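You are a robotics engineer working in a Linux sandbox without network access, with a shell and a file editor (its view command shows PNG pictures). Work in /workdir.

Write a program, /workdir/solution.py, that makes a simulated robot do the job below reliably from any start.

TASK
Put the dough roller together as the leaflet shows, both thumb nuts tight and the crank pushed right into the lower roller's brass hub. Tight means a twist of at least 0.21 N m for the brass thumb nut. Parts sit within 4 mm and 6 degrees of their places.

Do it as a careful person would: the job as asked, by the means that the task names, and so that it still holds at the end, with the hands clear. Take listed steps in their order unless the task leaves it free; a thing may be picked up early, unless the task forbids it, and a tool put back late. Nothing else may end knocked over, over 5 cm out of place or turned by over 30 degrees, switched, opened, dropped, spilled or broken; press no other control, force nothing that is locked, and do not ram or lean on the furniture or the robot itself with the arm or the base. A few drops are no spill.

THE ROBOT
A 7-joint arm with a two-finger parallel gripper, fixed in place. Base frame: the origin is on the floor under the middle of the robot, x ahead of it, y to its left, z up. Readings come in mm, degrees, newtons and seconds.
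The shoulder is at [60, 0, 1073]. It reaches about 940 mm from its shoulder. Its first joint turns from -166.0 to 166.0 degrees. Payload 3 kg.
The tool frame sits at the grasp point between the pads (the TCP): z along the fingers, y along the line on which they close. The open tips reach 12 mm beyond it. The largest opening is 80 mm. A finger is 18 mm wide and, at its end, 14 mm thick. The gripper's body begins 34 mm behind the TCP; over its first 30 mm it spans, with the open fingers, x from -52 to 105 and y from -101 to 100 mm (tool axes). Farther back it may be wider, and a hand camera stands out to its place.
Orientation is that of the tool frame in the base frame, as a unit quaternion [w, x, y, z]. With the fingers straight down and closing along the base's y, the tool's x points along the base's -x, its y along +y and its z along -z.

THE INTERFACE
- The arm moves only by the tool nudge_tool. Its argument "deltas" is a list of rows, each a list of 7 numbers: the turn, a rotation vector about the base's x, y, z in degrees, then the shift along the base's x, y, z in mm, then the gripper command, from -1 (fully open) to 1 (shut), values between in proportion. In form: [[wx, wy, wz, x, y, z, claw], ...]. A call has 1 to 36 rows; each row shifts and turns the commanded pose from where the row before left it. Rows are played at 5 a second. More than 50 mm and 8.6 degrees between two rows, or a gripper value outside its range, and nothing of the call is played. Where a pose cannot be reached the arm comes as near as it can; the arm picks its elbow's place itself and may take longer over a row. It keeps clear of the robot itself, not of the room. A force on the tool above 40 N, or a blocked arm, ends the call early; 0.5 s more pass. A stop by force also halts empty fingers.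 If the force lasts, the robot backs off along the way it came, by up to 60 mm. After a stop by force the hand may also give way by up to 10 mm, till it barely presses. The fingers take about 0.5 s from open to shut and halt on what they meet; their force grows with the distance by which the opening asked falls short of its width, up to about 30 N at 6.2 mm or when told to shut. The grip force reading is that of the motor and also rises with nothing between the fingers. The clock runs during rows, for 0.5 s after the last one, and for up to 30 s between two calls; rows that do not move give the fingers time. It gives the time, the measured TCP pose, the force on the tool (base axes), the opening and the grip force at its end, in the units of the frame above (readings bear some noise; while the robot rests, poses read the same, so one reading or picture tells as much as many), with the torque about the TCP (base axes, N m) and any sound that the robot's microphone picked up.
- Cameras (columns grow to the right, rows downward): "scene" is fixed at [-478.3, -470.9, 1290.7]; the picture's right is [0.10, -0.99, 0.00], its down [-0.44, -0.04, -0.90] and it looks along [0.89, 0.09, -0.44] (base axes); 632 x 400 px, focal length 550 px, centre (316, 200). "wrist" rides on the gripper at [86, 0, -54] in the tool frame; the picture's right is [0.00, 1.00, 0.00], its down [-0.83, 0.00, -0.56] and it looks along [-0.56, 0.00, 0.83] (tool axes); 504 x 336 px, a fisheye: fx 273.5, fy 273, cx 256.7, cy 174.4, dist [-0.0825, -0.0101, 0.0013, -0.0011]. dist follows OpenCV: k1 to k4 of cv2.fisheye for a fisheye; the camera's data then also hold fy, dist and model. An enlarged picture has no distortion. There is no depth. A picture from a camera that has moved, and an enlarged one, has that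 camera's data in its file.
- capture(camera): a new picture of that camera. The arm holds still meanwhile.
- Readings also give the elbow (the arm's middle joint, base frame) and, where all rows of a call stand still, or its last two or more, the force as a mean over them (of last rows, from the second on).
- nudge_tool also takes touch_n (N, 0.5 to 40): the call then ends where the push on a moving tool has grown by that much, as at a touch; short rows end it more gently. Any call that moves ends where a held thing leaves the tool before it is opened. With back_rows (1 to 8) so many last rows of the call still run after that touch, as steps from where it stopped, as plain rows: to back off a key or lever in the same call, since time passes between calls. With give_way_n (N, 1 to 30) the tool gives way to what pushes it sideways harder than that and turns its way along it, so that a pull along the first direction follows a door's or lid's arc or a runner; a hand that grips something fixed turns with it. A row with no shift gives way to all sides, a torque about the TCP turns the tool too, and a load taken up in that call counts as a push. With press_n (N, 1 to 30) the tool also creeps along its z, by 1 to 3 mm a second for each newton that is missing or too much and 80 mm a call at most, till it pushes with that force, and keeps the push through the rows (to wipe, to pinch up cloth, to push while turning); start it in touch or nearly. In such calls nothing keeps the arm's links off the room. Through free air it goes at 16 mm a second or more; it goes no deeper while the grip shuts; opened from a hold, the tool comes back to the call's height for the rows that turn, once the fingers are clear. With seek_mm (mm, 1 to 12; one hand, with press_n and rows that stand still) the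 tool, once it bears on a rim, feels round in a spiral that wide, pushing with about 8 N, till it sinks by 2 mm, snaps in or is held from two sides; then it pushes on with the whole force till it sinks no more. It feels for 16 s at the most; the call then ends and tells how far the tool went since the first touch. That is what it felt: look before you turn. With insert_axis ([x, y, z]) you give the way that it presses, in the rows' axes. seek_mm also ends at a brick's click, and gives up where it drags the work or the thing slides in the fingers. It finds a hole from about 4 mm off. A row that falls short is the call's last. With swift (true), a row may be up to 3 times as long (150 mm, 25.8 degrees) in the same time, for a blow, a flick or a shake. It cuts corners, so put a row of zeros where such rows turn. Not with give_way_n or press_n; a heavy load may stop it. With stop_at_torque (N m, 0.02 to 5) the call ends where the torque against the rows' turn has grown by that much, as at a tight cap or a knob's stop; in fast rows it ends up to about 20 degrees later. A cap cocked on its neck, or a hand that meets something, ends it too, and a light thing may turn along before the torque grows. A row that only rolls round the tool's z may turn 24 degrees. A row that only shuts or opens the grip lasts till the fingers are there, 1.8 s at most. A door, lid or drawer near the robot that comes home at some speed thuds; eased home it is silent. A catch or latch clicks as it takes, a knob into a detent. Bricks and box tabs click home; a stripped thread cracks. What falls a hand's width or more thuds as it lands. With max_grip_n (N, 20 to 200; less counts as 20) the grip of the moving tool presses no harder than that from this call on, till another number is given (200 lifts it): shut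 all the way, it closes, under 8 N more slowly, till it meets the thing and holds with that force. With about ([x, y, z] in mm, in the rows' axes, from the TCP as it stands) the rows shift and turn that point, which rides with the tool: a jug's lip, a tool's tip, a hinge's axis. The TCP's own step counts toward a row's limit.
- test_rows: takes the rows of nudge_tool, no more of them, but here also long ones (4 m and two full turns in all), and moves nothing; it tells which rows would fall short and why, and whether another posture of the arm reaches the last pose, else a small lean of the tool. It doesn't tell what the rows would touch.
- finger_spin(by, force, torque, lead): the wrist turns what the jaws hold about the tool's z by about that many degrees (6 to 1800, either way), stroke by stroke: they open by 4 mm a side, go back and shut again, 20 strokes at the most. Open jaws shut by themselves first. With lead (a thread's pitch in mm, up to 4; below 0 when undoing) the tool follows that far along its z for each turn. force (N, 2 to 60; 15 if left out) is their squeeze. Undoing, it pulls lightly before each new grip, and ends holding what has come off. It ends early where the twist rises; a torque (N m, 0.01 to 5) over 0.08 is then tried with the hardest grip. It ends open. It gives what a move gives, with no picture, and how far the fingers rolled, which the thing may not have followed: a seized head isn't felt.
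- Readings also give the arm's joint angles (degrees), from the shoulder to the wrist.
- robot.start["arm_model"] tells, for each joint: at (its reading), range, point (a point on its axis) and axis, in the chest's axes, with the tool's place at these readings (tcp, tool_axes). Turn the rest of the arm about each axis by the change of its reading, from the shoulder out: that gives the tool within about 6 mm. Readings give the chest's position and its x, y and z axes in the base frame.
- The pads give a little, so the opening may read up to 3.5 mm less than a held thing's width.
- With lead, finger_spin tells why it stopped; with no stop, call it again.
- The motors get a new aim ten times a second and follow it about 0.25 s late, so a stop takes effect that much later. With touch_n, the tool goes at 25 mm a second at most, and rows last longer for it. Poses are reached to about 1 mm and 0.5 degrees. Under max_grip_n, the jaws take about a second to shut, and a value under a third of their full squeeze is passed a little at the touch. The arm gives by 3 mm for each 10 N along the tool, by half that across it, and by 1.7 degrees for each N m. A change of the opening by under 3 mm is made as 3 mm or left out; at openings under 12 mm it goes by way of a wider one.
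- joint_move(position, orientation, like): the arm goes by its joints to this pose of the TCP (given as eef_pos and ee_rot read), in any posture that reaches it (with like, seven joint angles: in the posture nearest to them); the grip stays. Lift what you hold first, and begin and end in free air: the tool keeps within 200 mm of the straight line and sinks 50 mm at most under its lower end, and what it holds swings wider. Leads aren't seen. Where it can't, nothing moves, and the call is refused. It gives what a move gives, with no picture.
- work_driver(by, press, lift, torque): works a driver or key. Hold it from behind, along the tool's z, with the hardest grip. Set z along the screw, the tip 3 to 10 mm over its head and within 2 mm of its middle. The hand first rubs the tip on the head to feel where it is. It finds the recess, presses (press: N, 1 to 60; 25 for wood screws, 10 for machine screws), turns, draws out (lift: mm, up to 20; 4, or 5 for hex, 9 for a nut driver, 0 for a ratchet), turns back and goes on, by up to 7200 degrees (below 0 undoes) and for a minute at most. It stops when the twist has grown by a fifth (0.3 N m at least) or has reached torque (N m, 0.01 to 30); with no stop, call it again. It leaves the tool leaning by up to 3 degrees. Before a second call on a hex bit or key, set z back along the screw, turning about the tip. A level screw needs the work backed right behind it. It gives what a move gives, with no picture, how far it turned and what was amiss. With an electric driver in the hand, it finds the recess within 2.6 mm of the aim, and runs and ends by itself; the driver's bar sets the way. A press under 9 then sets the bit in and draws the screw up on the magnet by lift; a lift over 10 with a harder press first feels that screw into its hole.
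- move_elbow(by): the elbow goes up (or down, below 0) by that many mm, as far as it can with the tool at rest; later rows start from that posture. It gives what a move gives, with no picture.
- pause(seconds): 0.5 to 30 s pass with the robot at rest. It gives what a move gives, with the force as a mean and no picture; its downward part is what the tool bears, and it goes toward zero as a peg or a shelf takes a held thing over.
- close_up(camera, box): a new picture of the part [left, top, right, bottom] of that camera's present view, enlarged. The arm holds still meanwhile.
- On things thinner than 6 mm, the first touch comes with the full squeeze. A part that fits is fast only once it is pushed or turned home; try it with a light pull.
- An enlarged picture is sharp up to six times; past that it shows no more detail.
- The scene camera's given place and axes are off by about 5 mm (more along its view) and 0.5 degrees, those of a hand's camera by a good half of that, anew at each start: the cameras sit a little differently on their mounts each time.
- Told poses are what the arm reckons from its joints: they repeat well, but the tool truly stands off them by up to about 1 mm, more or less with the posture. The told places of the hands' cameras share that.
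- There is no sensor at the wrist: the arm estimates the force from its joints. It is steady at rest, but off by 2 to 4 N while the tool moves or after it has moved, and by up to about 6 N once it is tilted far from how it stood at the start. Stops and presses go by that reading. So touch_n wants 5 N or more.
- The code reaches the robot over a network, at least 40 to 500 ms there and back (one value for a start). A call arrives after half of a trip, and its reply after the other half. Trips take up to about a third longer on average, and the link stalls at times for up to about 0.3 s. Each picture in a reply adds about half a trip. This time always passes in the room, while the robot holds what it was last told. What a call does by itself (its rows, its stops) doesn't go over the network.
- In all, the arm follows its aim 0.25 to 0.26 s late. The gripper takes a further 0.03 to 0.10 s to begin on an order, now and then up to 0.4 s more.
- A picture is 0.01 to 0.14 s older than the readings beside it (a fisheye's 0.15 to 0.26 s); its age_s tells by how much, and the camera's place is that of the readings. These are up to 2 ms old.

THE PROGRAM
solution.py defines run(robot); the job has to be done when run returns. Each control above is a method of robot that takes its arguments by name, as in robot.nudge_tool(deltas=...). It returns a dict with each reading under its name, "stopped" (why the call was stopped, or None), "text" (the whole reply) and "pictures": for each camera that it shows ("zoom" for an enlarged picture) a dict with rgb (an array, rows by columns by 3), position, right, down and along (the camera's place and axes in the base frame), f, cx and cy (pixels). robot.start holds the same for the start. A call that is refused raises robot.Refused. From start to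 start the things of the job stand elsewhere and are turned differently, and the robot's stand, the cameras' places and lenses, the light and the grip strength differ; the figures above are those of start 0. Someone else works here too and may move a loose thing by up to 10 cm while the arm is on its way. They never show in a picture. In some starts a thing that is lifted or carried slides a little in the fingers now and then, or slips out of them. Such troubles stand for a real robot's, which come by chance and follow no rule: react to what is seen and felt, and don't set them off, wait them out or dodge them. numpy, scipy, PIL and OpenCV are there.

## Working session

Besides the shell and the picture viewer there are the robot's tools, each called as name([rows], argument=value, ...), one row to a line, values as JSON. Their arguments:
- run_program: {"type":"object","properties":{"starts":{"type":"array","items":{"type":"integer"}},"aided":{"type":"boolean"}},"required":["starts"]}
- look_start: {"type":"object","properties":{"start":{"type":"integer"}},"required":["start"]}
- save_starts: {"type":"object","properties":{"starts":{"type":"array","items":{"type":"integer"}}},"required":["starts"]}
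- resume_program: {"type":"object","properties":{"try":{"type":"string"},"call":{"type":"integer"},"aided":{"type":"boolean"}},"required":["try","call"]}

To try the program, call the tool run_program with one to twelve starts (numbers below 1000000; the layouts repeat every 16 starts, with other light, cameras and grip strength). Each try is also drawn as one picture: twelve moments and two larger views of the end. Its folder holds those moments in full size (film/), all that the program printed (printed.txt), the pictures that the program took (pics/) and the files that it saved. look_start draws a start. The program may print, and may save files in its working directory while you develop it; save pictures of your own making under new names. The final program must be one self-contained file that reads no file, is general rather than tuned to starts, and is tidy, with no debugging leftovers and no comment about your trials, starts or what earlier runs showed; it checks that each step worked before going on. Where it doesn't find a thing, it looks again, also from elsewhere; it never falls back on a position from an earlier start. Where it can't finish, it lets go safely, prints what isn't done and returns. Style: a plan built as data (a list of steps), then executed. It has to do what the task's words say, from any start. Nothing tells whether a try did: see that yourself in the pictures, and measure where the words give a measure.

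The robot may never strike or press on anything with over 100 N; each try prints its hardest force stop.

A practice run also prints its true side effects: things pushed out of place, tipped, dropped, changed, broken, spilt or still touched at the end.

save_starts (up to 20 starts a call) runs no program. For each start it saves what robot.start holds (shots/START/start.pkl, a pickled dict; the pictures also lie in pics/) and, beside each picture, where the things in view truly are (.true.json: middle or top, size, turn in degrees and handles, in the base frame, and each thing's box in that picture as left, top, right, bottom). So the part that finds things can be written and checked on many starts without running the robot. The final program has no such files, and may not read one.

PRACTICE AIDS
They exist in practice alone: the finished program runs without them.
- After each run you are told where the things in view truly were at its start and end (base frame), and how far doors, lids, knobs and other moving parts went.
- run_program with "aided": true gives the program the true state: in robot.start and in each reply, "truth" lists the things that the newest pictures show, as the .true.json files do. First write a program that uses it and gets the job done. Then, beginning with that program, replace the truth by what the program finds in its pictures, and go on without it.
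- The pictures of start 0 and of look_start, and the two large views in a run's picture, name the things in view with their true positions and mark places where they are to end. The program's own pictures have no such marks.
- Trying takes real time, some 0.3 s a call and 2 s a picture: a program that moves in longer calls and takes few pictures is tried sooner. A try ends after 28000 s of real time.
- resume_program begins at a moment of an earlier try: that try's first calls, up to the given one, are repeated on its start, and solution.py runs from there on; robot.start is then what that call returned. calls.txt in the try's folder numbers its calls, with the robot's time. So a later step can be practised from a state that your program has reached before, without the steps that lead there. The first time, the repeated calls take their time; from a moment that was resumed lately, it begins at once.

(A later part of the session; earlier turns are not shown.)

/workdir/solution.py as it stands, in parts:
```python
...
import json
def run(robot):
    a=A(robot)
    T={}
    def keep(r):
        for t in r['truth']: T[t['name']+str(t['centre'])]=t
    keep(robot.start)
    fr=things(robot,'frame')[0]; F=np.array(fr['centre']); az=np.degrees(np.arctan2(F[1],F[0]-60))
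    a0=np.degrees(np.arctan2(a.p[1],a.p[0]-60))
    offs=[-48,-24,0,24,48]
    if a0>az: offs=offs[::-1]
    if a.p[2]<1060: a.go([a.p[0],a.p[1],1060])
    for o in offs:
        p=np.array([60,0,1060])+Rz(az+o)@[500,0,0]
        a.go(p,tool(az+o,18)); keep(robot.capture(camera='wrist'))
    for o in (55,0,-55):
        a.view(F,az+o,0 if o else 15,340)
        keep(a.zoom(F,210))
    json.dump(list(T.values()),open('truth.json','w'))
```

run_program(starts=[0,1,2,3,4,5,6,7], aided=true)

```text
start 0: the program ran to its end; ended at 22 s after 17 calls; force stops 0; side effects: none; picture: runs/008_start0/film.png
truly, at the start (base frame, mm): dough roller frame middle [481.0, -386.0, 831.0], turned -129.0 degrees; steel flour pan middle [358.0, -618.0, 750.0], turned -169.0 degrees; cream bearing block middle [546.0, -158.0, 763.0], turned 107.0 degrees; cream bearing block middle [392.0, -132.0, 763.0], turned 51.0 degrees; cream bearing block middle [547.0, -65.0, 763.0], turned 126.0 degrees; cream bearing block middle [622.0, -83.0, 763.0], turned 170.0 degrees; black pressure pad middle [384.0, -277.0, 748.0], turned 144.0 degrees; black pressure pad middle [470.0, -56.0, 748.0], turned -122.0 degrees; drive roller middle [645.0, -158.0, 768.0], turned -134.0 degrees; plain roller middle [707.0, -200.0, 768.0], turned -134.0 degrees; green bridge plate middle [237.0, -534.0, 752.0], turned -138.0 degrees; crank with a red handle middle [292.0, -342.0, 748.0], turned 127.0 degrees; brass thumb nut middle [203.0, -421.0, 748.0], turned -36.0 degrees; brass thumb nut middle [147.0, -516.0, 748.0], turned 116.0 degrees; wooden roller cradle middle [679.0, -174.0, 755.0], turned -134.0 degrees
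truly, at the end (base frame, mm): dough roller frame middle [481.0, -386.0, 831.0], turned -129.0 degrees; steel flour pan middle [358.0, -618.0, 750.0], turned -169.0 degrees; cream bearing block middle [546.0, -158.0, 763.0], turned 107.0 degrees; cream bearing block middle [392.0, -132.0, 763.0], turned 51.0 degrees; cream bearing block middle [547.0, -65.0, 763.0], turned 126.0 degrees; cream bearing block middle [622.0, -83.0, 763.0], turned 170.0 degrees; black pressure pad middle [384.0, -277.0, 748.0], turned 144.0 degrees; black pressure pad middle [470.0, -56.0, 748.0], turned -122.0 degrees; drive roller middle [645.0, -158.0, 768.0], turned -134.0 degrees; plain roller middle [707.0, -200.0, 768.0], turned -134.0 degrees; green bridge plate middle [237.0, -534.0, 752.0], turned -138.0 degrees; crank with a red handle middle [292.0, -342.0, 748.0], turned 127.0 degrees; brass thumb nut middle [203.0, -421.0, 748.0], turned -36.0 degrees; brass thumb nut middle [147.0, -516.0, 748.0], turned 116.0 degrees; wooden roller cradle middle [679.0, -174.0, 755.0], turned -134.0 degrees; leaflet middle [739.0, -518.0, 873.0], turned -130.0 degrees
go [ 424.3  -14.3 1060. ] -> [ 424.6  -14.6 1060.5] rot err [0.   0.11 0.  ] F [1.5, -1.2, 0.5] None [-1.0, -32.2, -1.2, 151.7, -0.7, 60.4, -1.6] [] 0.61
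go [ 557.7   47.8 1060. ] -> [ 557.6   46.6 1060.4] rot err [-0.07  0.03 -0.07] F [2.2, -1.1, -0.7] None [2.6, 3.2, 2.8, 113.6, -0.1, 81.2, -0.1] [] 1.08
go [ 534.1 -158.8 1060. ] -> [ 534.8 -157.  1059.5] rot err [ 0.01 -0.2   0.13] F [0.2, -0.5, -0.3] None [-9.4, 3.5, -9.1, 113.4, 0.5, 81.3, -0.1] [] 1.38
go [ 428.5 -337.9 1060. ] -> [ 427.8 -338.3 1059.8] rot err [-0.02  0.36  0.01] F [0.7, -1.6, 0.5] None [-21.8, 3.3, -21.2, 113.8, 1.1, 80.9, -1.1] [] 0.97
go [ 259.2 -458.6 1060. ] -> [ 258.8 -457.7 1059.6] rot err [-0.14 -0.22  0.16] F [2.4, -1.0, -1.1] None [-34.0, 3.9, -33.2, 113.6, 1.7, 81.4, -1.3] [] 1.03
go [  55.5 -500.  1060. ] -> [  56.5 -500.5 1060.1] rot err [-0.31 -0.45 -0.26] F [0.4, -0.1, -0.7] None [-46.3, 4.9, -45.1, 113.2, 2.7, 81.6, -2.3] [] 1.35
go [ 377.7 -408.9 1057.7] -> [ 377.2 -409.3 1057.4] rot err [-0.35  0.08 -0.26] F [-1.5, -2.1, -0.8] None [-24.2, -4.6, -27.6, 125.5, -2.1, 58.8, -63.5] [] 1.76
zoom 1.72 times; it has an f, cx and cy of its own 1.38
go [ 448.9 -356.6 1077.4] -> [ 448.8 -357.1 1077.8] rot err [ 0.38 -0.21  0.37] F [0.7, -0.7, -1.0] None [-20.4, 5.8, -22.9, 108.5, 1.7, 81.1, -1.0] [] 1.28
zoom 1.72 times; it has an f, cx and cy of its own 1.83
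go [ 494.8 -281.1 1057.7] -> [ 495.7 -280.8 1057.2] rot err [ 0.25  0.06 -0.14] F [-0.4, -0.6, -0.9] None [-15.2, -4.4, -17.3, 125.7, -1.7, 58.4, 65.9] [] 1.4
zoom 1.71 times; it has an f, cx and cy of its own 1.67

start 1: the program ran to its end; ended at 22 s after 16 calls; force stops 0; side effects: none; picture: runs/008_start1/film.png
truly, at the start (base frame, mm): dough roller frame middle [403.0, 382.0, 831.0], turned -31.0 degrees; steel flour pan middle [628.0, 249.0, 750.0], turned -11.0 degrees; cream bearing block middle [252.0, 303.0, 763.0], turned 172.0 degrees; cream bearing block middle [154.0, 306.0, 763.0], turned 19.0 degrees; cream bearing block middle [293.0, 260.0, 763.0], turned 80.0 degrees; cream bearing block middle [58.0, 414.0, 763.0], turned 143.0 degrees; black pressure pad middle [191.0, 405.0, 748.0], turned 71.0 degrees; black pressure pad middle [108.0, 462.0, 748.0], turned 67.0 degrees; drive roller middle [227.0, 581.0, 768.0], turned -57.0 degrees; plain roller middle [282.0, 633.0, 768.0], turned -57.0 degrees; green bridge plate middle [527.0, 152.0, 752.0], turned -45.0 degrees; crank with a red handle middle [364.0, 167.0, 748.0], turned -67.0 degrees; brass thumb nut middle [440.0, 14.0, 748.0], turned -27.0 degrees; brass thumb nut middle [507.0, -19.0, 748.0], turned 44.0 degrees; wooden roller cradle middle [250.0, 612.0, 755.0], turned -57.0 degrees; leaflet middle [611.0, 585.0, 873.0], turned -52.0 degrees
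truly, at the end (base frame, mm): dough roller frame middle [403.0, 382.0, 831.0], turned -31.0 degrees; steel flour pan middle [628.0, 249.0, 750.0], turned -11.0 degrees; cream bearing block middle [252.0, 303.0, 763.0], turned 172.0 degrees; cream bearing block middle [154.0, 306.0, 763.0], turned 19.0 degrees; cream bearing block middle [293.0, 260.0, 763.0], turned 80.0 degrees; cream bearing block middle [58.0, 414.0, 763.0], turned 143.0 degrees; black pressure pad middle [191.0, 405.0, 748.0], turned 71.0 degrees; black pressure pad middle [108.0, 462.0, 748.0], turned 67.0 degrees; drive roller middle [227.0, 581.0, 768.0], turned -57.0 degrees; plain roller middle [282.0, 633.0, 768.0], turned -57.0 degrees; green bridge plate middle [527.0, 152.0, 752.0], turned -45.0 degrees; crank with a red handle middle [364.0, 167.0, 748.0], turned -67.0 degrees; brass thumb nut middle [440.0, 14.0, 748.0], turned -27.0 degrees; brass thumb nut middle [507.0, -19.0, 748.0], turned 44.0 degrees; wooden roller cradle middle [250.0, 612.0, 755.0], turned -57.0 degrees; leaflet middle [611.0, 585.0, 873.0], turned -52.0 degrees
go [   7.   497.2 1060. ] -> [   7.3  496.8 1059.5] rot err [ 0.    0.06 -0.25] F [0.9, 0.5, 1.3] None [77.0, 3.5, 19.5, 113.6, -1.1, 81.1, 0.7] [] 1.78
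go [ 213.9  475.7 1060. ] -> [ 214.8  475.9 1060.5] rot err [ 0.13 -0.06  0.55] F [-1.4, -0.8, 1.2] None [63.0, 3.5, 9.1, 113.3, -0.3, 81.5, 0.8] [] 0.91
go [ 394.1  372.  1060. ] -> [ 393.   371.8 1060.3] rot err [-0.1  -0.08 -0.31] F [-0.3, 0.5, 1.8] None [49.5, 3.1, -1.4, 113.7, 0.2, 81.2, -0.4] [] 1.0
go [ 516.5  204.  1060. ] -> [ 516.6  203.7 1060.3] rot err [-0.2   0.07  0.03] F [-1.6, 1.2, 1.9] None [36.0, 3.3, -12.2, 113.6, 0.7, 81.1, -0.7] [] 1.04
go [5.60e+02 7.00e-01 1.06e+03] -> [5.5960e+02 1.0000e+00 1.0604e+03] rot err [-0.04  0.05 -0.15] F [-1.0, 1.7, 1.0] None [22.5, 3.5, -22.8, 113.6, 1.1, 81.2, -1.1] [] 0.97
go [ 426.9  279.  1057.7] -> [ 426.7  279.4 1057.1] rot err [0.3  0.2  0.01] F [-0.3, -0.1, 1.9] None [46.2, -14.0, -8.4, 136.1, -2.8, 57.8, -63.5] [] 1.88
zoom 1.72 times; it has an f, cx and cy of its own 1.23
go [ 373.9  349.6 1077.4] -> [ 374.5  350.3 1077.7] rot err [-0.13  0.62  0.33] F [-0.5, -0.8, 1.0] None [45.6, -4.7, 2.5, 120.7, -0.1, 78.4, 0.4] [] 1.11
zoom 1.71 times; it has an f, cx and cy of its own 1.3
go [ 298.   394.7 1057.7] -> [ 297.3  394.4 1057.1] rot err [-0.24 -0.1  -0.04] F [0.0, -0.6, 1.8] None [45.4, -14.4, 13.0, 136.3, 4.0, 57.7, 62.7] [] 1.16
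zoom 1.72 times; it has an f, cx and cy of its own 1.24

start 2: the program ran to its end; ended at 27 s after 17 calls; force stops 0; side effects: none; picture: runs/008_start2/film.png
truly, at the start (base frame, mm): dough roller frame middle [414.0, 541.0, 831.0], turned -45.0 degrees; steel flour pan middle [732.0, 488.0, 750.0], turned -123.0 degrees; cream bearing block middle [257.0, 487.0, 763.0], turned -12.0 degrees; cream bearing block middle [127.0, 698.0, 763.0], turned 2.0 degrees; cream bearing block middle [389.0, 732.0, 763.0], turned -64.0 degrees; cream bearing block middle [477.0, 669.0, 763.0], turned 2.0 degrees; black pressure pad middle [110.0, 584.0, 748.0], turned 69.0 degrees; black pressure pad middle [223.0, 617.0, 748.0], turned 14.0 degrees; drive roller middle [194.0, 774.0, 768.0], turned -54.0 degrees; plain roller middle [247.0, 827.0, 768.0], turned -54.0 degrees; green bridge plate middle [552.0, 303.0, 752.0], turned -40.0 degrees; crank with a red handle middle [321.0, 397.0, 748.0], turned -120.0 degrees; brass thumb nut middle [570.0, 167.0, 748.0], turned -52.0 degrees; brass thumb nut middle [753.0, 256.0, 748.0], turned -33.0 degrees
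truly, at the end (base frame, mm): dough roller frame middle [414.0, 541.0, 831.0], turned -45.0 degrees; steel flour pan middle [732.0, 488.0, 750.0], turned -123.0 degrees; cream bearing block middle [257.0, 487.0, 763.0], turned -12.0 degrees; cream bearing block middle [127.0, 698.0, 763.0], turned 2.0 degrees; cream bearing block middle [389.0, 732.0, 763.0], turned -64.0 degrees; cream bearing block middle [477.0, 669.0, 763.0], turned 2.0 degrees; black pressure pad middle [110.0, 584.0, 748.0], turned 69.0 degrees; black pressure pad middle [223.0, 617.0, 748.0], turned 14.0 degrees; drive roller middle [194.0, 774.0, 768.0], turned -54.0 degrees; plain roller middle [247.0, 827.0, 768.0], turned -54.0 degrees; green bridge plate middle [552.0, 303.0, 752.0], turned -40.0 degrees; crank with a red handle middle [321.0, 397.0, 748.0], turned -120.0 degrees; brass thumb nut middle [570.0, 167.0, 748.0], turned -52.0 degrees; brass thumb nut middle [753.0, 256.0, 748.0], turned -33.0 degrees; wooden roller cradle middle [216.0, 805.0, 755.0], turned -54.0 degrees; leaflet middle [525.0, 827.0, 873.0], turned -46.0 degrees
go [ 405.8  175.2 1060. ] -> [ 405.3  174.7 1060. ] rot err [0. 0. 0.] F [-1.4, -0.9, -0.2] None [25.9, -27.7, 0.9, 148.2, 0.5, 59.4, 26.4] [] 0.62
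go [ 554.1   76.5 1060. ] -> [ 554.5   77.  1060.2] rot err [-0.34 -0.03  0.03] F [0.1, -0.9, 0.3] None [19.4, 3.4, -10.9, 113.5, 0.8, 81.2, -0.7] [] 1.26
go [ 480.3  270.9 1060. ] -> [ 480.1  271.6 1060.4] rot err [ 0.3   0.46 -0.19] F [-0.1, -0.9, 1.4] None [30.9, 3.2, 2.2, 113.6, -0.5, 81.0, 0.4] [] 1.19
go [ 333.8  418.4 1060. ] -> [ 333.5  418.3 1060.5] rot err [ 0.29 -0.25  0.46] F [-1.6, -0.7, 1.7] None [42.4, 3.6, 14.7, 113.2, -0.7, 81.7, 1.0] [] 1.17
go [ 139.9  493.6 1060. ] -> [ 139.7  493.5 1059.3] rot err [-0.14 -0.15 -0.39] F [-0.7, -1.2, 1.3] None [53.8, 3.6, 27.5, 113.7, -1.4, 81.0, 0.9] [] 1.5
go [ -67.7  483.4 1060. ] -> [ -68.5  482.8 1059.3] rot err [-0.21  0.16 -0.12] F [-0.7, -0.2, 1.7] None [65.4, 4.0, 40.4, 114.0, -2.4, 80.8, 1.9] [] 1.16
go [ 453.3  442.8 1057.7] -> [ 455.3  441.8 1057.8] rot err [ 0.25 -0.45  0.04] F [0.2, -0.3, 0.0] None [41.9, 8.7, 6.5, 109.4, -1.0, 62.5, -62.9] [] 2.04
zoom 1.73 times; it has an f, cx and cy of its own 1.95
go [ 390.2  504.6 1077.4] -> [ 390.2  504.5 1076.9] rot err [ 0.34  0.29 -0.11] F [-1.4, -1.3, 0.6] None [51.5, 19.3, 6.5, 89.4, -2.3, 86.5, 1.4] [] 1.6
zoom 1.72 times; it has an f, cx and cy of its own 1.3
go [ 308.3  537.7 1057.7] -> [ 308.6  537.5 1058.3] rot err [-0.    0.23 -0.03] F [-0.4, -0.1, 1.1] None [59.2, 8.3, 6.3, 110.0, -1.3, 61.7, 64.3] [] 1.48
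zoom 1.72 times; it has an f, cx and cy of its own 1.68

start 3: the program ran to its end; ended at 19 s after 17 calls; force stops 0; side effects: none; picture: runs/008_start3/film.png
truly, at the start (base frame, mm): dough roller frame middle [385.0, 435.0, 831.0], turned -42.0 degrees; steel flour pan middle [653.0, 356.0, 750.0], turned -41.0 degrees; cream bearing block middle [120.0, 439.0, 763.0], turned -96.0 degrees; cream bearing block middle [24.0, 566.0, 763.0], turned -130.0 degrees; cream bearing block middle [487.0, 520.0, 763.0], turned -128.0 degrees; cream bearing block middle [289.0, 316.0, 763.0], turned -153.0 degrees; black pressure pad middle [233.0, 368.0, 748.0], turned -156.0 degrees; black pressure pad middle [178.0, 416.0, 748.0], turned 28.0 degrees; drive roller middle [190.0, 632.0, 768.0], turned -51.0 degrees; plain roller middle [240.0, 688.0, 768.0], turned -51.0 degrees; green bridge plate middle [556.0, 206.0, 752.0], turned -41.0 degrees; crank with a red handle middle [415.0, 179.0, 748.0], turned -137.0 degrees; brass thumb nut middle [516.0, 129.0, 748.0], turned 7.0 degrees; brass thumb nut middle [609.0, 47.0, 748.0], turned -145.0 degrees
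truly, at the end (base frame, mm): dough roller frame middle [385.0, 435.0, 831.0], turned -42.0 degrees; steel flour pan middle [653.0, 356.0, 750.0], turned -41.0 degrees; cream bearing block middle [120.0, 439.0, 763.0], turned -96.0 degrees; cream bearing block middle [24.0, 566.0, 763.0], turned -130.0 degrees; cream bearing block middle [487.0, 520.0, 763.0], turned -128.0 degrees; cream bearing block middle [289.0, 316.0, 763.0], turned -153.0 degrees; black pressure pad middle [233.0, 368.0, 748.0], turned -156.0 degrees; black pressure pad middle [178.0, 416.0, 748.0], turned 28.0 degrees; drive roller middle [190.0, 632.0, 768.0], turned -51.0 degrees; plain roller middle [240.0, 688.0, 768.0], turned -51.0 degrees; green bridge plate middle [556.0, 206.0, 752.0], turned -41.0 degrees; crank with a red handle middle [415.0, 179.0, 748.0], turned -137.0 degrees; brass thumb nut middle [516.0, 129.0, 748.0], turned 7.0 degrees; brass thumb nut middle [609.0, 47.0, 748.0], turned -145.0 degrees; wooden roller cradle middle [210.0, 664.0, 755.0], turned -51.0 degrees; leaflet middle [529.0, 719.0, 873.0], turned -55.0 degrees
go [ 467.3  129.8 1060. ] -> [ 466.8  129.8 1060.1] rot err [0. 0. 0.] F [-0.4, 0.0, -0.9] None [16.6, -20.1, 1.0, 141.7, 0.4, 58.4, 17.2] [] 0.49
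go [ 557.9   45.6 1060. ] -> [ 558.2   45.  1060.2] rot err [-0.04  0.15 -0.1 ] F [-1.6, 0.0, -1.9] None [11.7, 3.3, -6.6, 113.6, 0.3, 81.1, -0.4] [] 0.71
go [ 496.3  244.2 1060. ] -> [ 496.4  245.4 1059.7] rot err [ 0.17 -0.39  0.02] F [-0.7, -1.9, -1.4] None [23.5, 3.7, 6.0, 113.1, -0.3, 81.7, 0.4] [] 1.1
go [ 359.3  400.6 1060. ] -> [ 359.4  400.8 1059.3] rot err [-0.05  0.36  0.07] F [0.5, -0.2, -1.2] None [35.3, 3.3, 18.4, 113.8, -1.1, 80.7, 1.0] [] 1.18
go [ 170.5  487.6 1060. ] -> [ 170.1  487.2 1060.9] rot err [ 0.09  0.09 -0.21] F [1.2, -1.1, -0.7] None [47.1, 3.7, 30.9, 113.5, -1.8, 81.4, 1.3] [] 0.97
go [ -37.4  490.4 1060. ] -> [ -37.6  490.  1059. ] rot err [ 0.24 -0.1   0.57] F [-0.3, 0.8, 0.0] None [58.9, 4.6, 43.3, 113.6, -2.5, 81.3, 2.7] [] 1.18
go [ 418.1  334.5 1057.7] -> [ 418.1  334.9 1058.2] rot err [-0.29 -0.21 -0.48] F [-0.6, -0.6, 0.0] None [37.5, -9.0, 5.3, 130.8, 1.5, 58.0, -66.8] [] 2.17
zoom 1.72 times; it has an f, cx and cy of its own 1.58
go [ 359.   400.1 1077.4] -> [ 359.8  399.7 1077.6] rot err [-0.04 -0.07 -0.09] F [0.1, -0.9, 0.3] None [39.2, 0.5, 14.0, 114.5, -0.2, 80.0, 0.0] [] 1.54
zoom 1.72 times; it has an f, cx and cy of its own 1.36
go [ 279.3  438.3 1057.7] -> [ 279.3  438.4 1056.5] rot err [0.12 0.23 0.53] F [0.4, -0.5, -0.3] None [41.2, -9.5, 21.6, 130.9, 3.9, 58.0, 62.8] [] 1.5
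zoom 1.71 times; it has an f, cx and cy of its own 1.59

start 4: the program ran to its end; ended at 19 s after 16 calls; force stops 0; side effects: none; picture: runs/008_start4/film.png
truly, at the start (base frame, mm): dough roller frame middle [396.0, 528.0, 831.0], turned -57.0 degrees; steel flour pan middle [754.0, 415.0, 750.0], turned 177.0 degrees; cream bearing block middle [243.0, 398.0, 763.0], turned -90.0 degrees; cream bearing block middle [137.0, 482.0, 763.0], turned -148.0 degrees; cream bearing block middle [12.0, 618.0, 763.0], turned -21.0 degrees; cream bearing block middle [81.0, 636.0, 763.0], turned -105.0 degrees; black pressure pad middle [209.0, 507.0, 748.0], turned 82.0 degrees; black pressure pad middle [7.0, 706.0, 748.0], turned -152.0 degrees; drive roller middle [222.0, 728.0, 768.0], turned -53.0 degrees; plain roller middle [273.0, 783.0, 768.0], turned -53.0 degrees; green bridge plate middle [548.0, 287.0, 752.0], turned -27.0 degrees; crank with a red handle middle [403.0, 257.0, 748.0], turned 137.0 degrees; brass thumb nut middle [506.0, 164.0, 748.0], turned -52.0 degrees; brass thumb nut middle [651.0, 134.0, 748.0], turned -23.0 degrees
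truly, at the end (base frame, mm): dough roller frame middle [396.0, 528.0, 831.0], turned -57.0 degrees; steel flour pan middle [754.0, 415.0, 750.0], turned 177.0 degrees; cream bearing block middle [243.0, 398.0, 763.0], turned -90.0 degrees; cream bearing block middle [137.0, 482.0, 763.0], turned -148.0 degrees; cream bearing block middle [12.0, 618.0, 763.0], turned -21.0 degrees; cream bearing block middle [81.0, 636.0, 763.0], turned -105.0 degrees; black pressure pad middle [209.0, 507.0, 748.0], turned 82.0 degrees; black pressure pad middle [7.0, 706.0, 748.0], turned -152.0 degrees; drive roller middle [222.0, 728.0, 768.0], turned -53.0 degrees; plain roller middle [273.0, 783.0, 768.0], turned -53.0 degrees; green bridge plate middle [548.0, 287.0, 752.0], turned -27.0 degrees; crank with a red handle middle [403.0, 257.0, 748.0], turned 137.0 degrees; brass thumb nut middle [506.0, 164.0, 748.0], turned -52.0 degrees; brass thumb nut middle [651.0, 134.0, 748.0], turned -23.0 degrees; wooden roller cradle middle [243.0, 760.0, 755.0], turned -53.0 degrees; leaflet middle [567.0, 731.0, 873.0], turned -44.0 degrees
go [ 553.1   82.8 1060. ] -> [ 552.4   81.3 1060.7] rot err [-0.13 -0.03 -0.09] F [0.0, -1.0, 1.3] None [26.3, 3.3, -17.3, 113.7, 0.8, 81.2, -1.1] [] 1.07
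go [ 476.8  276.2 1060. ] -> [ 476.4  277.6 1059.5] rot err [ 0.43  0.09 -0.1 ] F [-1.0, -1.2, -2.3] None [37.5, 3.4, -3.8, 113.4, -0.1, 81.3, 0.1] [] 1.01
go [ 328.4  421.8 1060. ] -> [ 328.3  422.1 1060.1] rot err [-0.38 -0.04  0.23] F [-1.4, -1.4, -0.5] None [48.7, 3.1, 9.0, 113.8, -0.2, 80.8, 0.4] [] 1.33
go [ 133.7  494.5 1060. ] -> [ 134.   494.  1059.3] rot err [ 0.17 -0.23  0.02] F [-0.5, 1.2, 1.0] None [59.8, 3.6, 22.1, 113.6, -1.0, 81.3, 0.8] [] 1.32
go [ -73.9  481.7 1060. ] -> [ -73.3  481.9 1060.2] rot err [-0.24  0.38 -0.08] F [-0.3, -0.6, 0.8] None [71.1, 4.0, 35.3, 113.6, -2.3, 81.1, 1.8] [] 1.01
go [ 436.5  430.3 1057.7] -> [ 437.2  429.9 1057.5] rot err [ 0.35 -0.51  0.1 ] F [-0.2, 0.2, -1.4] None [46.8, 5.1, 2.0, 114.0, 0.0, 61.4, -63.7] [] 1.66
zoom 1.72 times; it has an f, cx and cy of its own 1.66
go [ 372.6  491.3 1077.4] -> [ 371.9  491.7 1078.4] rot err [-0.02  0.56 -0.06] F [-0.9, -0.8, 0.2] None [58.1, 14.9, -0.4, 95.4, -0.3, 84.3, 0.2] [] 1.39
zoom 1.72 times; it has an f, cx and cy of its own 1.61
go [ 290.3  523.3 1057.7] -> [ 290.3  523.8 1056.6] rot err [ 0.12 -0.23  0.01] F [-0.2, -1.1, -0.6] None [65.0, 5.0, 1.3, 114.4, 0.0, 60.7, 63.7] [] 1.35
zoom 1.71 times; it has an f, cx and cy of its own 2.09

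start 5: the program ran to its end; ended at 19 s after 16 calls; force stops 0; side effects: none; picture: runs/008_start5/film.png
truly, at the start (base frame, mm): dough roller frame middle [332.0, 382.0, 831.0], turned -44.0 degrees; steel flour pan middle [510.0, 226.0, 750.0], turned 132.0 degrees; cream bearing block middle [140.0, 439.0, 763.0], turned -143.0 degrees; cream bearing block middle [387.0, 596.0, 763.0], turned -142.0 degrees; cream bearing block middle [425.0, 548.0, 763.0], turned 174.0 degrees; cream bearing block middle [33.0, 441.0, 763.0], turned 98.0 degrees; black pressure pad middle [187.0, 552.0, 748.0], turned -50.0 degrees; black pressure pad middle [127.0, 595.0, 748.0], turned -131.0 degrees; drive roller middle [179.0, 665.0, 768.0], turned -53.0 degrees; plain roller middle [231.0, 720.0, 768.0], turned -53.0 degrees; green bridge plate middle [432.0, 119.0, 752.0], turned -53.0 degrees; crank with a red handle middle [277.0, 229.0, 748.0], turned -169.0 degrees; brass thumb nut middle [605.0, 95.0, 748.0], turned -14.0 degrees; brass thumb nut middle [639.0, 28.0, 748.0], turned -127.0 degrees
truly, at the end (base frame, mm): dough roller frame middle [332.0, 382.0, 831.0], turned -44.0 degrees; steel flour pan middle [510.0, 226.0, 750.0], turned 132.0 degrees; cream bearing block middle [140.0, 439.0, 763.0], turned -143.0 degrees; cream bearing block middle [387.0, 596.0, 763.0], turned -142.0 degrees; cream bearing block middle [425.0, 548.0, 763.0], turned 174.0 degrees; cream bearing block middle [33.0, 441.0, 763.0], turned 98.0 degrees; black pressure pad middle [187.0, 552.0, 748.0], turned -50.0 degrees; black pressure pad middle [127.0, 595.0, 748.0], turned -131.0 degrees; drive roller middle [179.0, 665.0, 768.0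], turned -53.0 degrees; plain roller middle [231.0, 720.0, 768.0], turned -53.0 degrees; green bridge plate middle [432.0, 119.0, 752.0], turned -53.0 degrees; crank with a red handle middle [277.0, 229.0, 748.0], turned -169.0 degrees; brass thumb nut middle [605.0, 95.0, 748.0], turned -14.0 degrees; brass thumb nut middle [639.0, 28.0, 748.0], turned -127.0 degrees; wooden roller cradle middle [200.0, 697.0, 755.0], turned -53.0 degrees
go [ 556.7   57.  1060. ] -> [ 556.5   56.1 1059.7] rot err [-0.31  0.    0.21] F [0.7, 0.9, 0.0] None [16.0, 3.3, -9.8, 113.6, 0.8, 81.1, -0.6] [] 0.95
go [ 490.6  254.1 1060. ] -> [ 490.7  255.5 1060.2] rot err [ 0.23  0.16 -0.38] F [0.1, 0.7, 0.8] None [27.7, 3.4, 3.2, 113.3, -0.5, 81.3, 0.2] [] 1.1
go [ 350.   407.3 1060. ] -> [ 351.1  406.2 1059.9] rot err [ 0.27 -0.09  0.31] F [-0.9, 0.6, 1.9] None [39.2, 3.5, 15.5, 113.4, -0.9, 81.5, 0.9] [] 1.36
go [ 159.3  490.  1060. ] -> [ 159.2  490.4 1060.2] rot err [-0.07  0.24 -0.15] F [1.3, -0.4, 1.3] None [50.9, 3.7, 28.3, 113.5, -1.7, 81.2, 1.3] [] 1.09
go [ -48.6  488.1 1060. ] -> [ -48.4  487.1 1060. ] rot err [-0.15 -0.02  0.05] F [0.7, -0.2, 1.6] None [62.4, 3.9, 40.9, 114.0, -2.2, 80.9, 1.9] [] 1.09
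go [ 367.4  282.3 1057.7] -> [ 365.7  283.3 1057.1] rot err [ 0.19 -0.13  0.17] F [0.6, -0.6, 0.5] None [44.5, -21.7, -1.5, 143.5, -0.8, 58.5, -65.9] [] 1.72
zoom 1.71 times; it has an f, cx and cy of its own 1.59
go [ 306.8  346.6 1077.4] -> [ 306.6  347.1 1077.5] rot err [-0.09 -0.05 -0.07] F [1.6, 0.8, 1.0] None [40.8, -12.5, 12.9, 128.9, 2.5, 78.3, -2.4] [] 1.06
zoom 1.72 times; it has an f, cx and cy of its own 1.19
go [ 226.2  382.8 1057.7] -> [ 226.7  382.  1057.2] rot err [ 0.    0.11 -0.11] F [1.3, 0.2, 0.4] None [40.6, -24.0, 24.5, 143.5, 11.2, 59.0, 57.7] [] 0.98
zoom 1.72 times; it has an f, cx and cy of its own 1.17

start 6: the program ran to its end; ended at 22 s after 16 calls; force stops 0; side effects: none; picture: runs/008_start6/film.png
truly, at the start (base frame, mm): dough roller frame middle [459.0, 430.0, 831.0], turned 49.0 degrees; steel flour pan middle [827.0, 334.0, 750.0], turned -47.0 degrees; cream bearing block middle [237.0, 573.0, 763.0], turned -73.0 degrees; cream bearing block middle [191.0, 670.0, 763.0], turned -66.0 degrees; cream bearing block middle [96.0, 684.0, 763.0], turned -143.0 degrees; cream bearing block middle [535.0, 581.0, 763.0], turned 54.0 degrees; black pressure pad middle [230.0, 489.0, 748.0], turned 29.0 degrees; black pressure pad middle [380.0, 536.0, 748.0], turned -114.0 degrees; drive roller middle [368.0, 640.0, 768.0], turned -46.0 degrees; plain roller middle [413.0, 700.0, 768.0], turned -46.0 degrees; green bridge plate middle [720.0, 160.0, 752.0], turned 126.0 degrees; crank with a red handle middle [582.0, 295.0, 748.0], turned -161.0 degrees; brass thumb nut middle [477.0, 218.0, 748.0], turned -24.0 degrees; brass thumb nut middle [558.0, 195.0, 748.0], turned 115.0 degrees
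truly, at the end (base frame, mm): dough roller frame middle [459.0, 430.0, 831.0], turned 49.0 degrees; steel flour pan middle [827.0, 334.0, 750.0], turned -47.0 degrees; cream bearing block middle [237.0, 573.0, 763.0], turned -73.0 degrees; cream bearing block middle [191.0, 670.0, 763.0], turned -66.0 degrees; cream bearing block middle [96.0, 684.0, 763.0], turned -143.0 degrees; cream bearing block middle [535.0, 581.0, 763.0], turned 54.0 degrees; black pressure pad middle [230.0, 489.0, 748.0], turned 29.0 degrees; black pressure pad middle [380.0, 536.0, 748.0], turned -114.0 degrees; drive roller middle [368.0, 640.0, 768.0], turned -46.0 degrees; plain roller middle [413.0, 700.0, 768.0], turned -46.0 degrees; green bridge plate middle [720.0, 160.0, 752.0], turned 126.0 degrees; crank with a red handle middle [582.0, 295.0, 748.0], turned -161.0 degrees; brass thumb nut middle [477.0, 218.0, 748.0], turned -24.0 degrees; brass thumb nut middle [558.0, 195.0, 748.0], turned 115.0 degrees; wooden roller cradle middle [385.0, 674.0, 755.0], turned -46.0 degrees
go [  15.2  498.  1060. ] -> [  15.1  497.2 1059.5] rot err [ 0.24  0.01 -0.03] F [1.0, 3.1, -1.3] None [74.4, 3.6, 21.2, 113.6, -1.2, 81.3, 0.9] [] 1.47
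go [ 221.6  473.2 1060. ] -> [ 221.8  473.3 1060.4] rot err [-0.05 -0.17 -0.2 ] F [0.2, 0.7, -0.3] None [60.5, 3.4, 10.8, 113.4, -0.4, 81.3, 0.1] [] 1.02
go [ 400.1  366.5 1060. ] -> [ 399.9  366.8 1059.5] rot err [-0.25 -0.03  0.42] F [0.1, 2.1, -1.1] None [47.0, 3.2, 0.0, 113.8, 0.2, 80.8, 0.2] [] 1.22
go [ 519.8  196.5 1060. ] -> [ 519.8  196.6 1060.7] rot err [-0.1   0.11 -0.22] F [0.8, -0.3, -2.0] None [33.7, 3.2, -10.8, 113.6, 0.4, 81.1, -0.7] [] 0.98
go [ 559.9   -7.5 1060. ] -> [ 560.    -7.9 1059.6] rot err [-0.08 -0.19  0.08] F [-0.8, 2.0, -2.4] None [20.2, 3.6, -21.5, 113.4, 1.2, 81.3, -1.0] [] 0.95
go [ 481.3  326.6 1057.7] -> [ 481.6  327.7 1058.5] rot err [-0.2   0.31 -0.04] F [-0.2, 0.5, -2.5] None [38.9, -1.7, -1.1, 122.6, -0.1, 58.8, -64.2] [] 1.56
zoom 1.72 times; it has an f, cx and cy of its own 1.23
go [ 429.4  398.1 1077.4] -> [ 429.5  397.5 1078.2] rot err [0.37 0.25 0.  ] F [0.6, 1.8, -1.8] None [43.7, 8.0, 3.7, 104.9, -0.8, 82.2, 0.6] [] 1.18
zoom 1.73 times; it has an f, cx and cy of its own 1.41
go [ 354.2  444.5 1057.7] -> [ 354.7  444.4 1056.3] rot err [-0.22  0.13  0.29] F [0.3, 0.1, -0.8] None [48.3, -1.7, 8.1, 122.9, 0.3, 58.6, 64.4] [] 1.05
zoom 1.71 times; it has an f, cx and cy of its own 1.19

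start 7: the program ran to its end; ended at 29 s after 17 calls; force stops 0; side effects: none; picture: runs/008_start7/film.png
truly, at the start (base frame, mm): dough roller frame middle [348.0, 360.0, 831.0], turned -51.0 degrees; steel flour pan middle [659.0, 253.0, 750.0], turned -46.0 degrees; cream bearing block middle [309.0, 202.0, 763.0], turned 164.0 degrees; cream bearing block middle [455.0, 468.0, 763.0], turned -4.0 degrees; cream bearing block middle [219.0, 290.0, 763.0], turned -180.0 degrees; cream bearing block middle [386.0, 569.0, 763.0], turned -102.0 degrees; black pressure pad middle [145.0, 388.0, 748.0], turned 154.0 degrees; black pressure pad middle [40.0, 562.0, 748.0], turned 19.0 degrees; drive roller middle [170.0, 571.0, 768.0], turned -32.0 degrees; plain roller middle [200.0, 640.0, 768.0], turned -32.0 degrees; green bridge plate middle [538.0, 177.0, 752.0], turned -44.0 degrees; crank with a red handle middle [395.0, 140.0, 748.0], turned 19.0 degrees; brass thumb nut middle [521.0, 54.0, 748.0], turned 83.0 degrees; brass thumb nut middle [598.0, -22.0, 748.0], turned 151.0 degrees; wooden roller cradle middle [179.0, 608.0, 755.0], turned -32.0 degrees
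truly, at the end (base frame, mm): dough roller frame middle [348.0, 360.0, 831.0], turned -51.0 degrees; steel flour pan middle [659.0, 253.0, 750.0], turned -46.0 degrees; cream bearing block middle [309.0, 202.0, 763.0], turned 164.0 degrees; cream bearing block middle [455.0, 468.0, 763.0], turned -4.0 degrees; cream bearing block middle [219.0, 290.0, 763.0], turned -180.0 degrees; cream bearing block middle [386.0, 569.0, 763.0], turned -102.0 degrees; black pressure pad middle [145.0, 388.0, 748.0], turned 154.0 degrees; black pressure pad middle [40.0, 562.0, 748.0], turned 19.0 degrees; drive roller middle [170.0, 571.0, 768.0], turned -32.0 degrees; plain roller middle [200.0, 640.0, 768.0], turned -32.0 degrees; green bridge plate middle [538.0, 177.0, 752.0], turned -44.0 degrees; crank with a red handle middle [395.0, 140.0, 748.0], turned 19.0 degrees; brass thumb nut middle [521.0, 54.0, 748.0], turned 83.0 degrees; brass thumb nut middle [598.0, -22.0, 748.0], turned 151.0 degrees; wooden roller cradle middle [179.0, 608.0, 755.0], turned -32.0 degrees
go [ 161.6  482.8 1060. ] -> [ 161.5  482.4 1060.1] rot err [0. 0. 0.] F [0.6, 0.1, -1.0] None [76.8, -8.6, 1.3, 130.1, 0.2, 58.4, 77.9] [] 0.52
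go [ -21.1  493.4 1060. ] -> [ -20.7  493.3 1060.1] rot err [-0.13  0.2  -0.22] F [1.0, 0.3, -1.3] None [86.9, 3.3, 12.7, 113.7, -0.9, 81.1, 0.5] [] 1.91
go [ 186.5  483.7 1060. ] -> [ 187.1  483.5 1060.1] rot err [ 0.09 -0.36  0.28] F [0.6, 0.6, 1.0] None [72.4, 3.4, 2.8, 113.4, 0.2, 81.4, 0.1] [] 1.03
go [ 372.3  390.4 1060. ] -> [ 371.8  391.2 1059.7] rot err [ 0.21  0.1  -0.16] F [0.7, -0.6, 0.2] None [58.5, 3.4, -7.1, 113.5, 0.2, 81.2, -0.2] [] 1.48
go [ 504.1  229.6 1060. ] -> [ 504.3  229.3 1059.7] rot err [-0.41 -0.09  0.23] F [-0.4, 0.1, -0.8] None [44.6, 3.4, -17.8, 113.7, 1.3, 81.1, -0.9] [] 1.11
go [ 559.2   29.1 1060. ] -> [ 559.    28.9 1059.7] rot err [ 0.05 -0.07 -0.03] F [-0.2, -0.3, -0.2] None [30.6, 3.7, -27.9, 113.6, 1.5, 81.2, -1.3] [] 1.0
go [ 377.8  258.5 1057.7] -> [ 378.3  258.  1058.5] rot err [-0.05  0.32  0.08] F [-0.4, 0.5, -0.1] None [57.1, -24.4, -17.0, 144.8, -8.4, 58.6, -60.4] [] 2.08
zoom 1.73 times; it has an f, cx and cy of its own 1.76
go [ 320.8  326.  1077.4] -> [ 321.6  326.8 1077.4] rot err [-0.04 -0.07 -0.07] F [0.5, 0.0, -0.7] None [53.6, -13.4, -2.1, 130.2, -0.4, 78.2, 0.3] [] 1.27
zoom 1.71 times; it has an f, cx and cy of its own 1.35
go [ 242.4  366.8 1057.7] -> [ 242.2  366.5 1057.7] rot err [-0.1   0.35 -0.11] F [1.3, -0.5, -1.1] None [52.3, -23.8, 10.8, 145.0, 4.8, 58.3, 63.2] [] 1.35
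zoom 1.72 times; it has an f, cx and cy of its own 1.45
```

```bash
cd /workdir; sed -i 's/^def run(robot):/def run(robot):\n    import sys; sys.stdout=open("log.txt","w")/' solution.py
```

```text
(no output)
```

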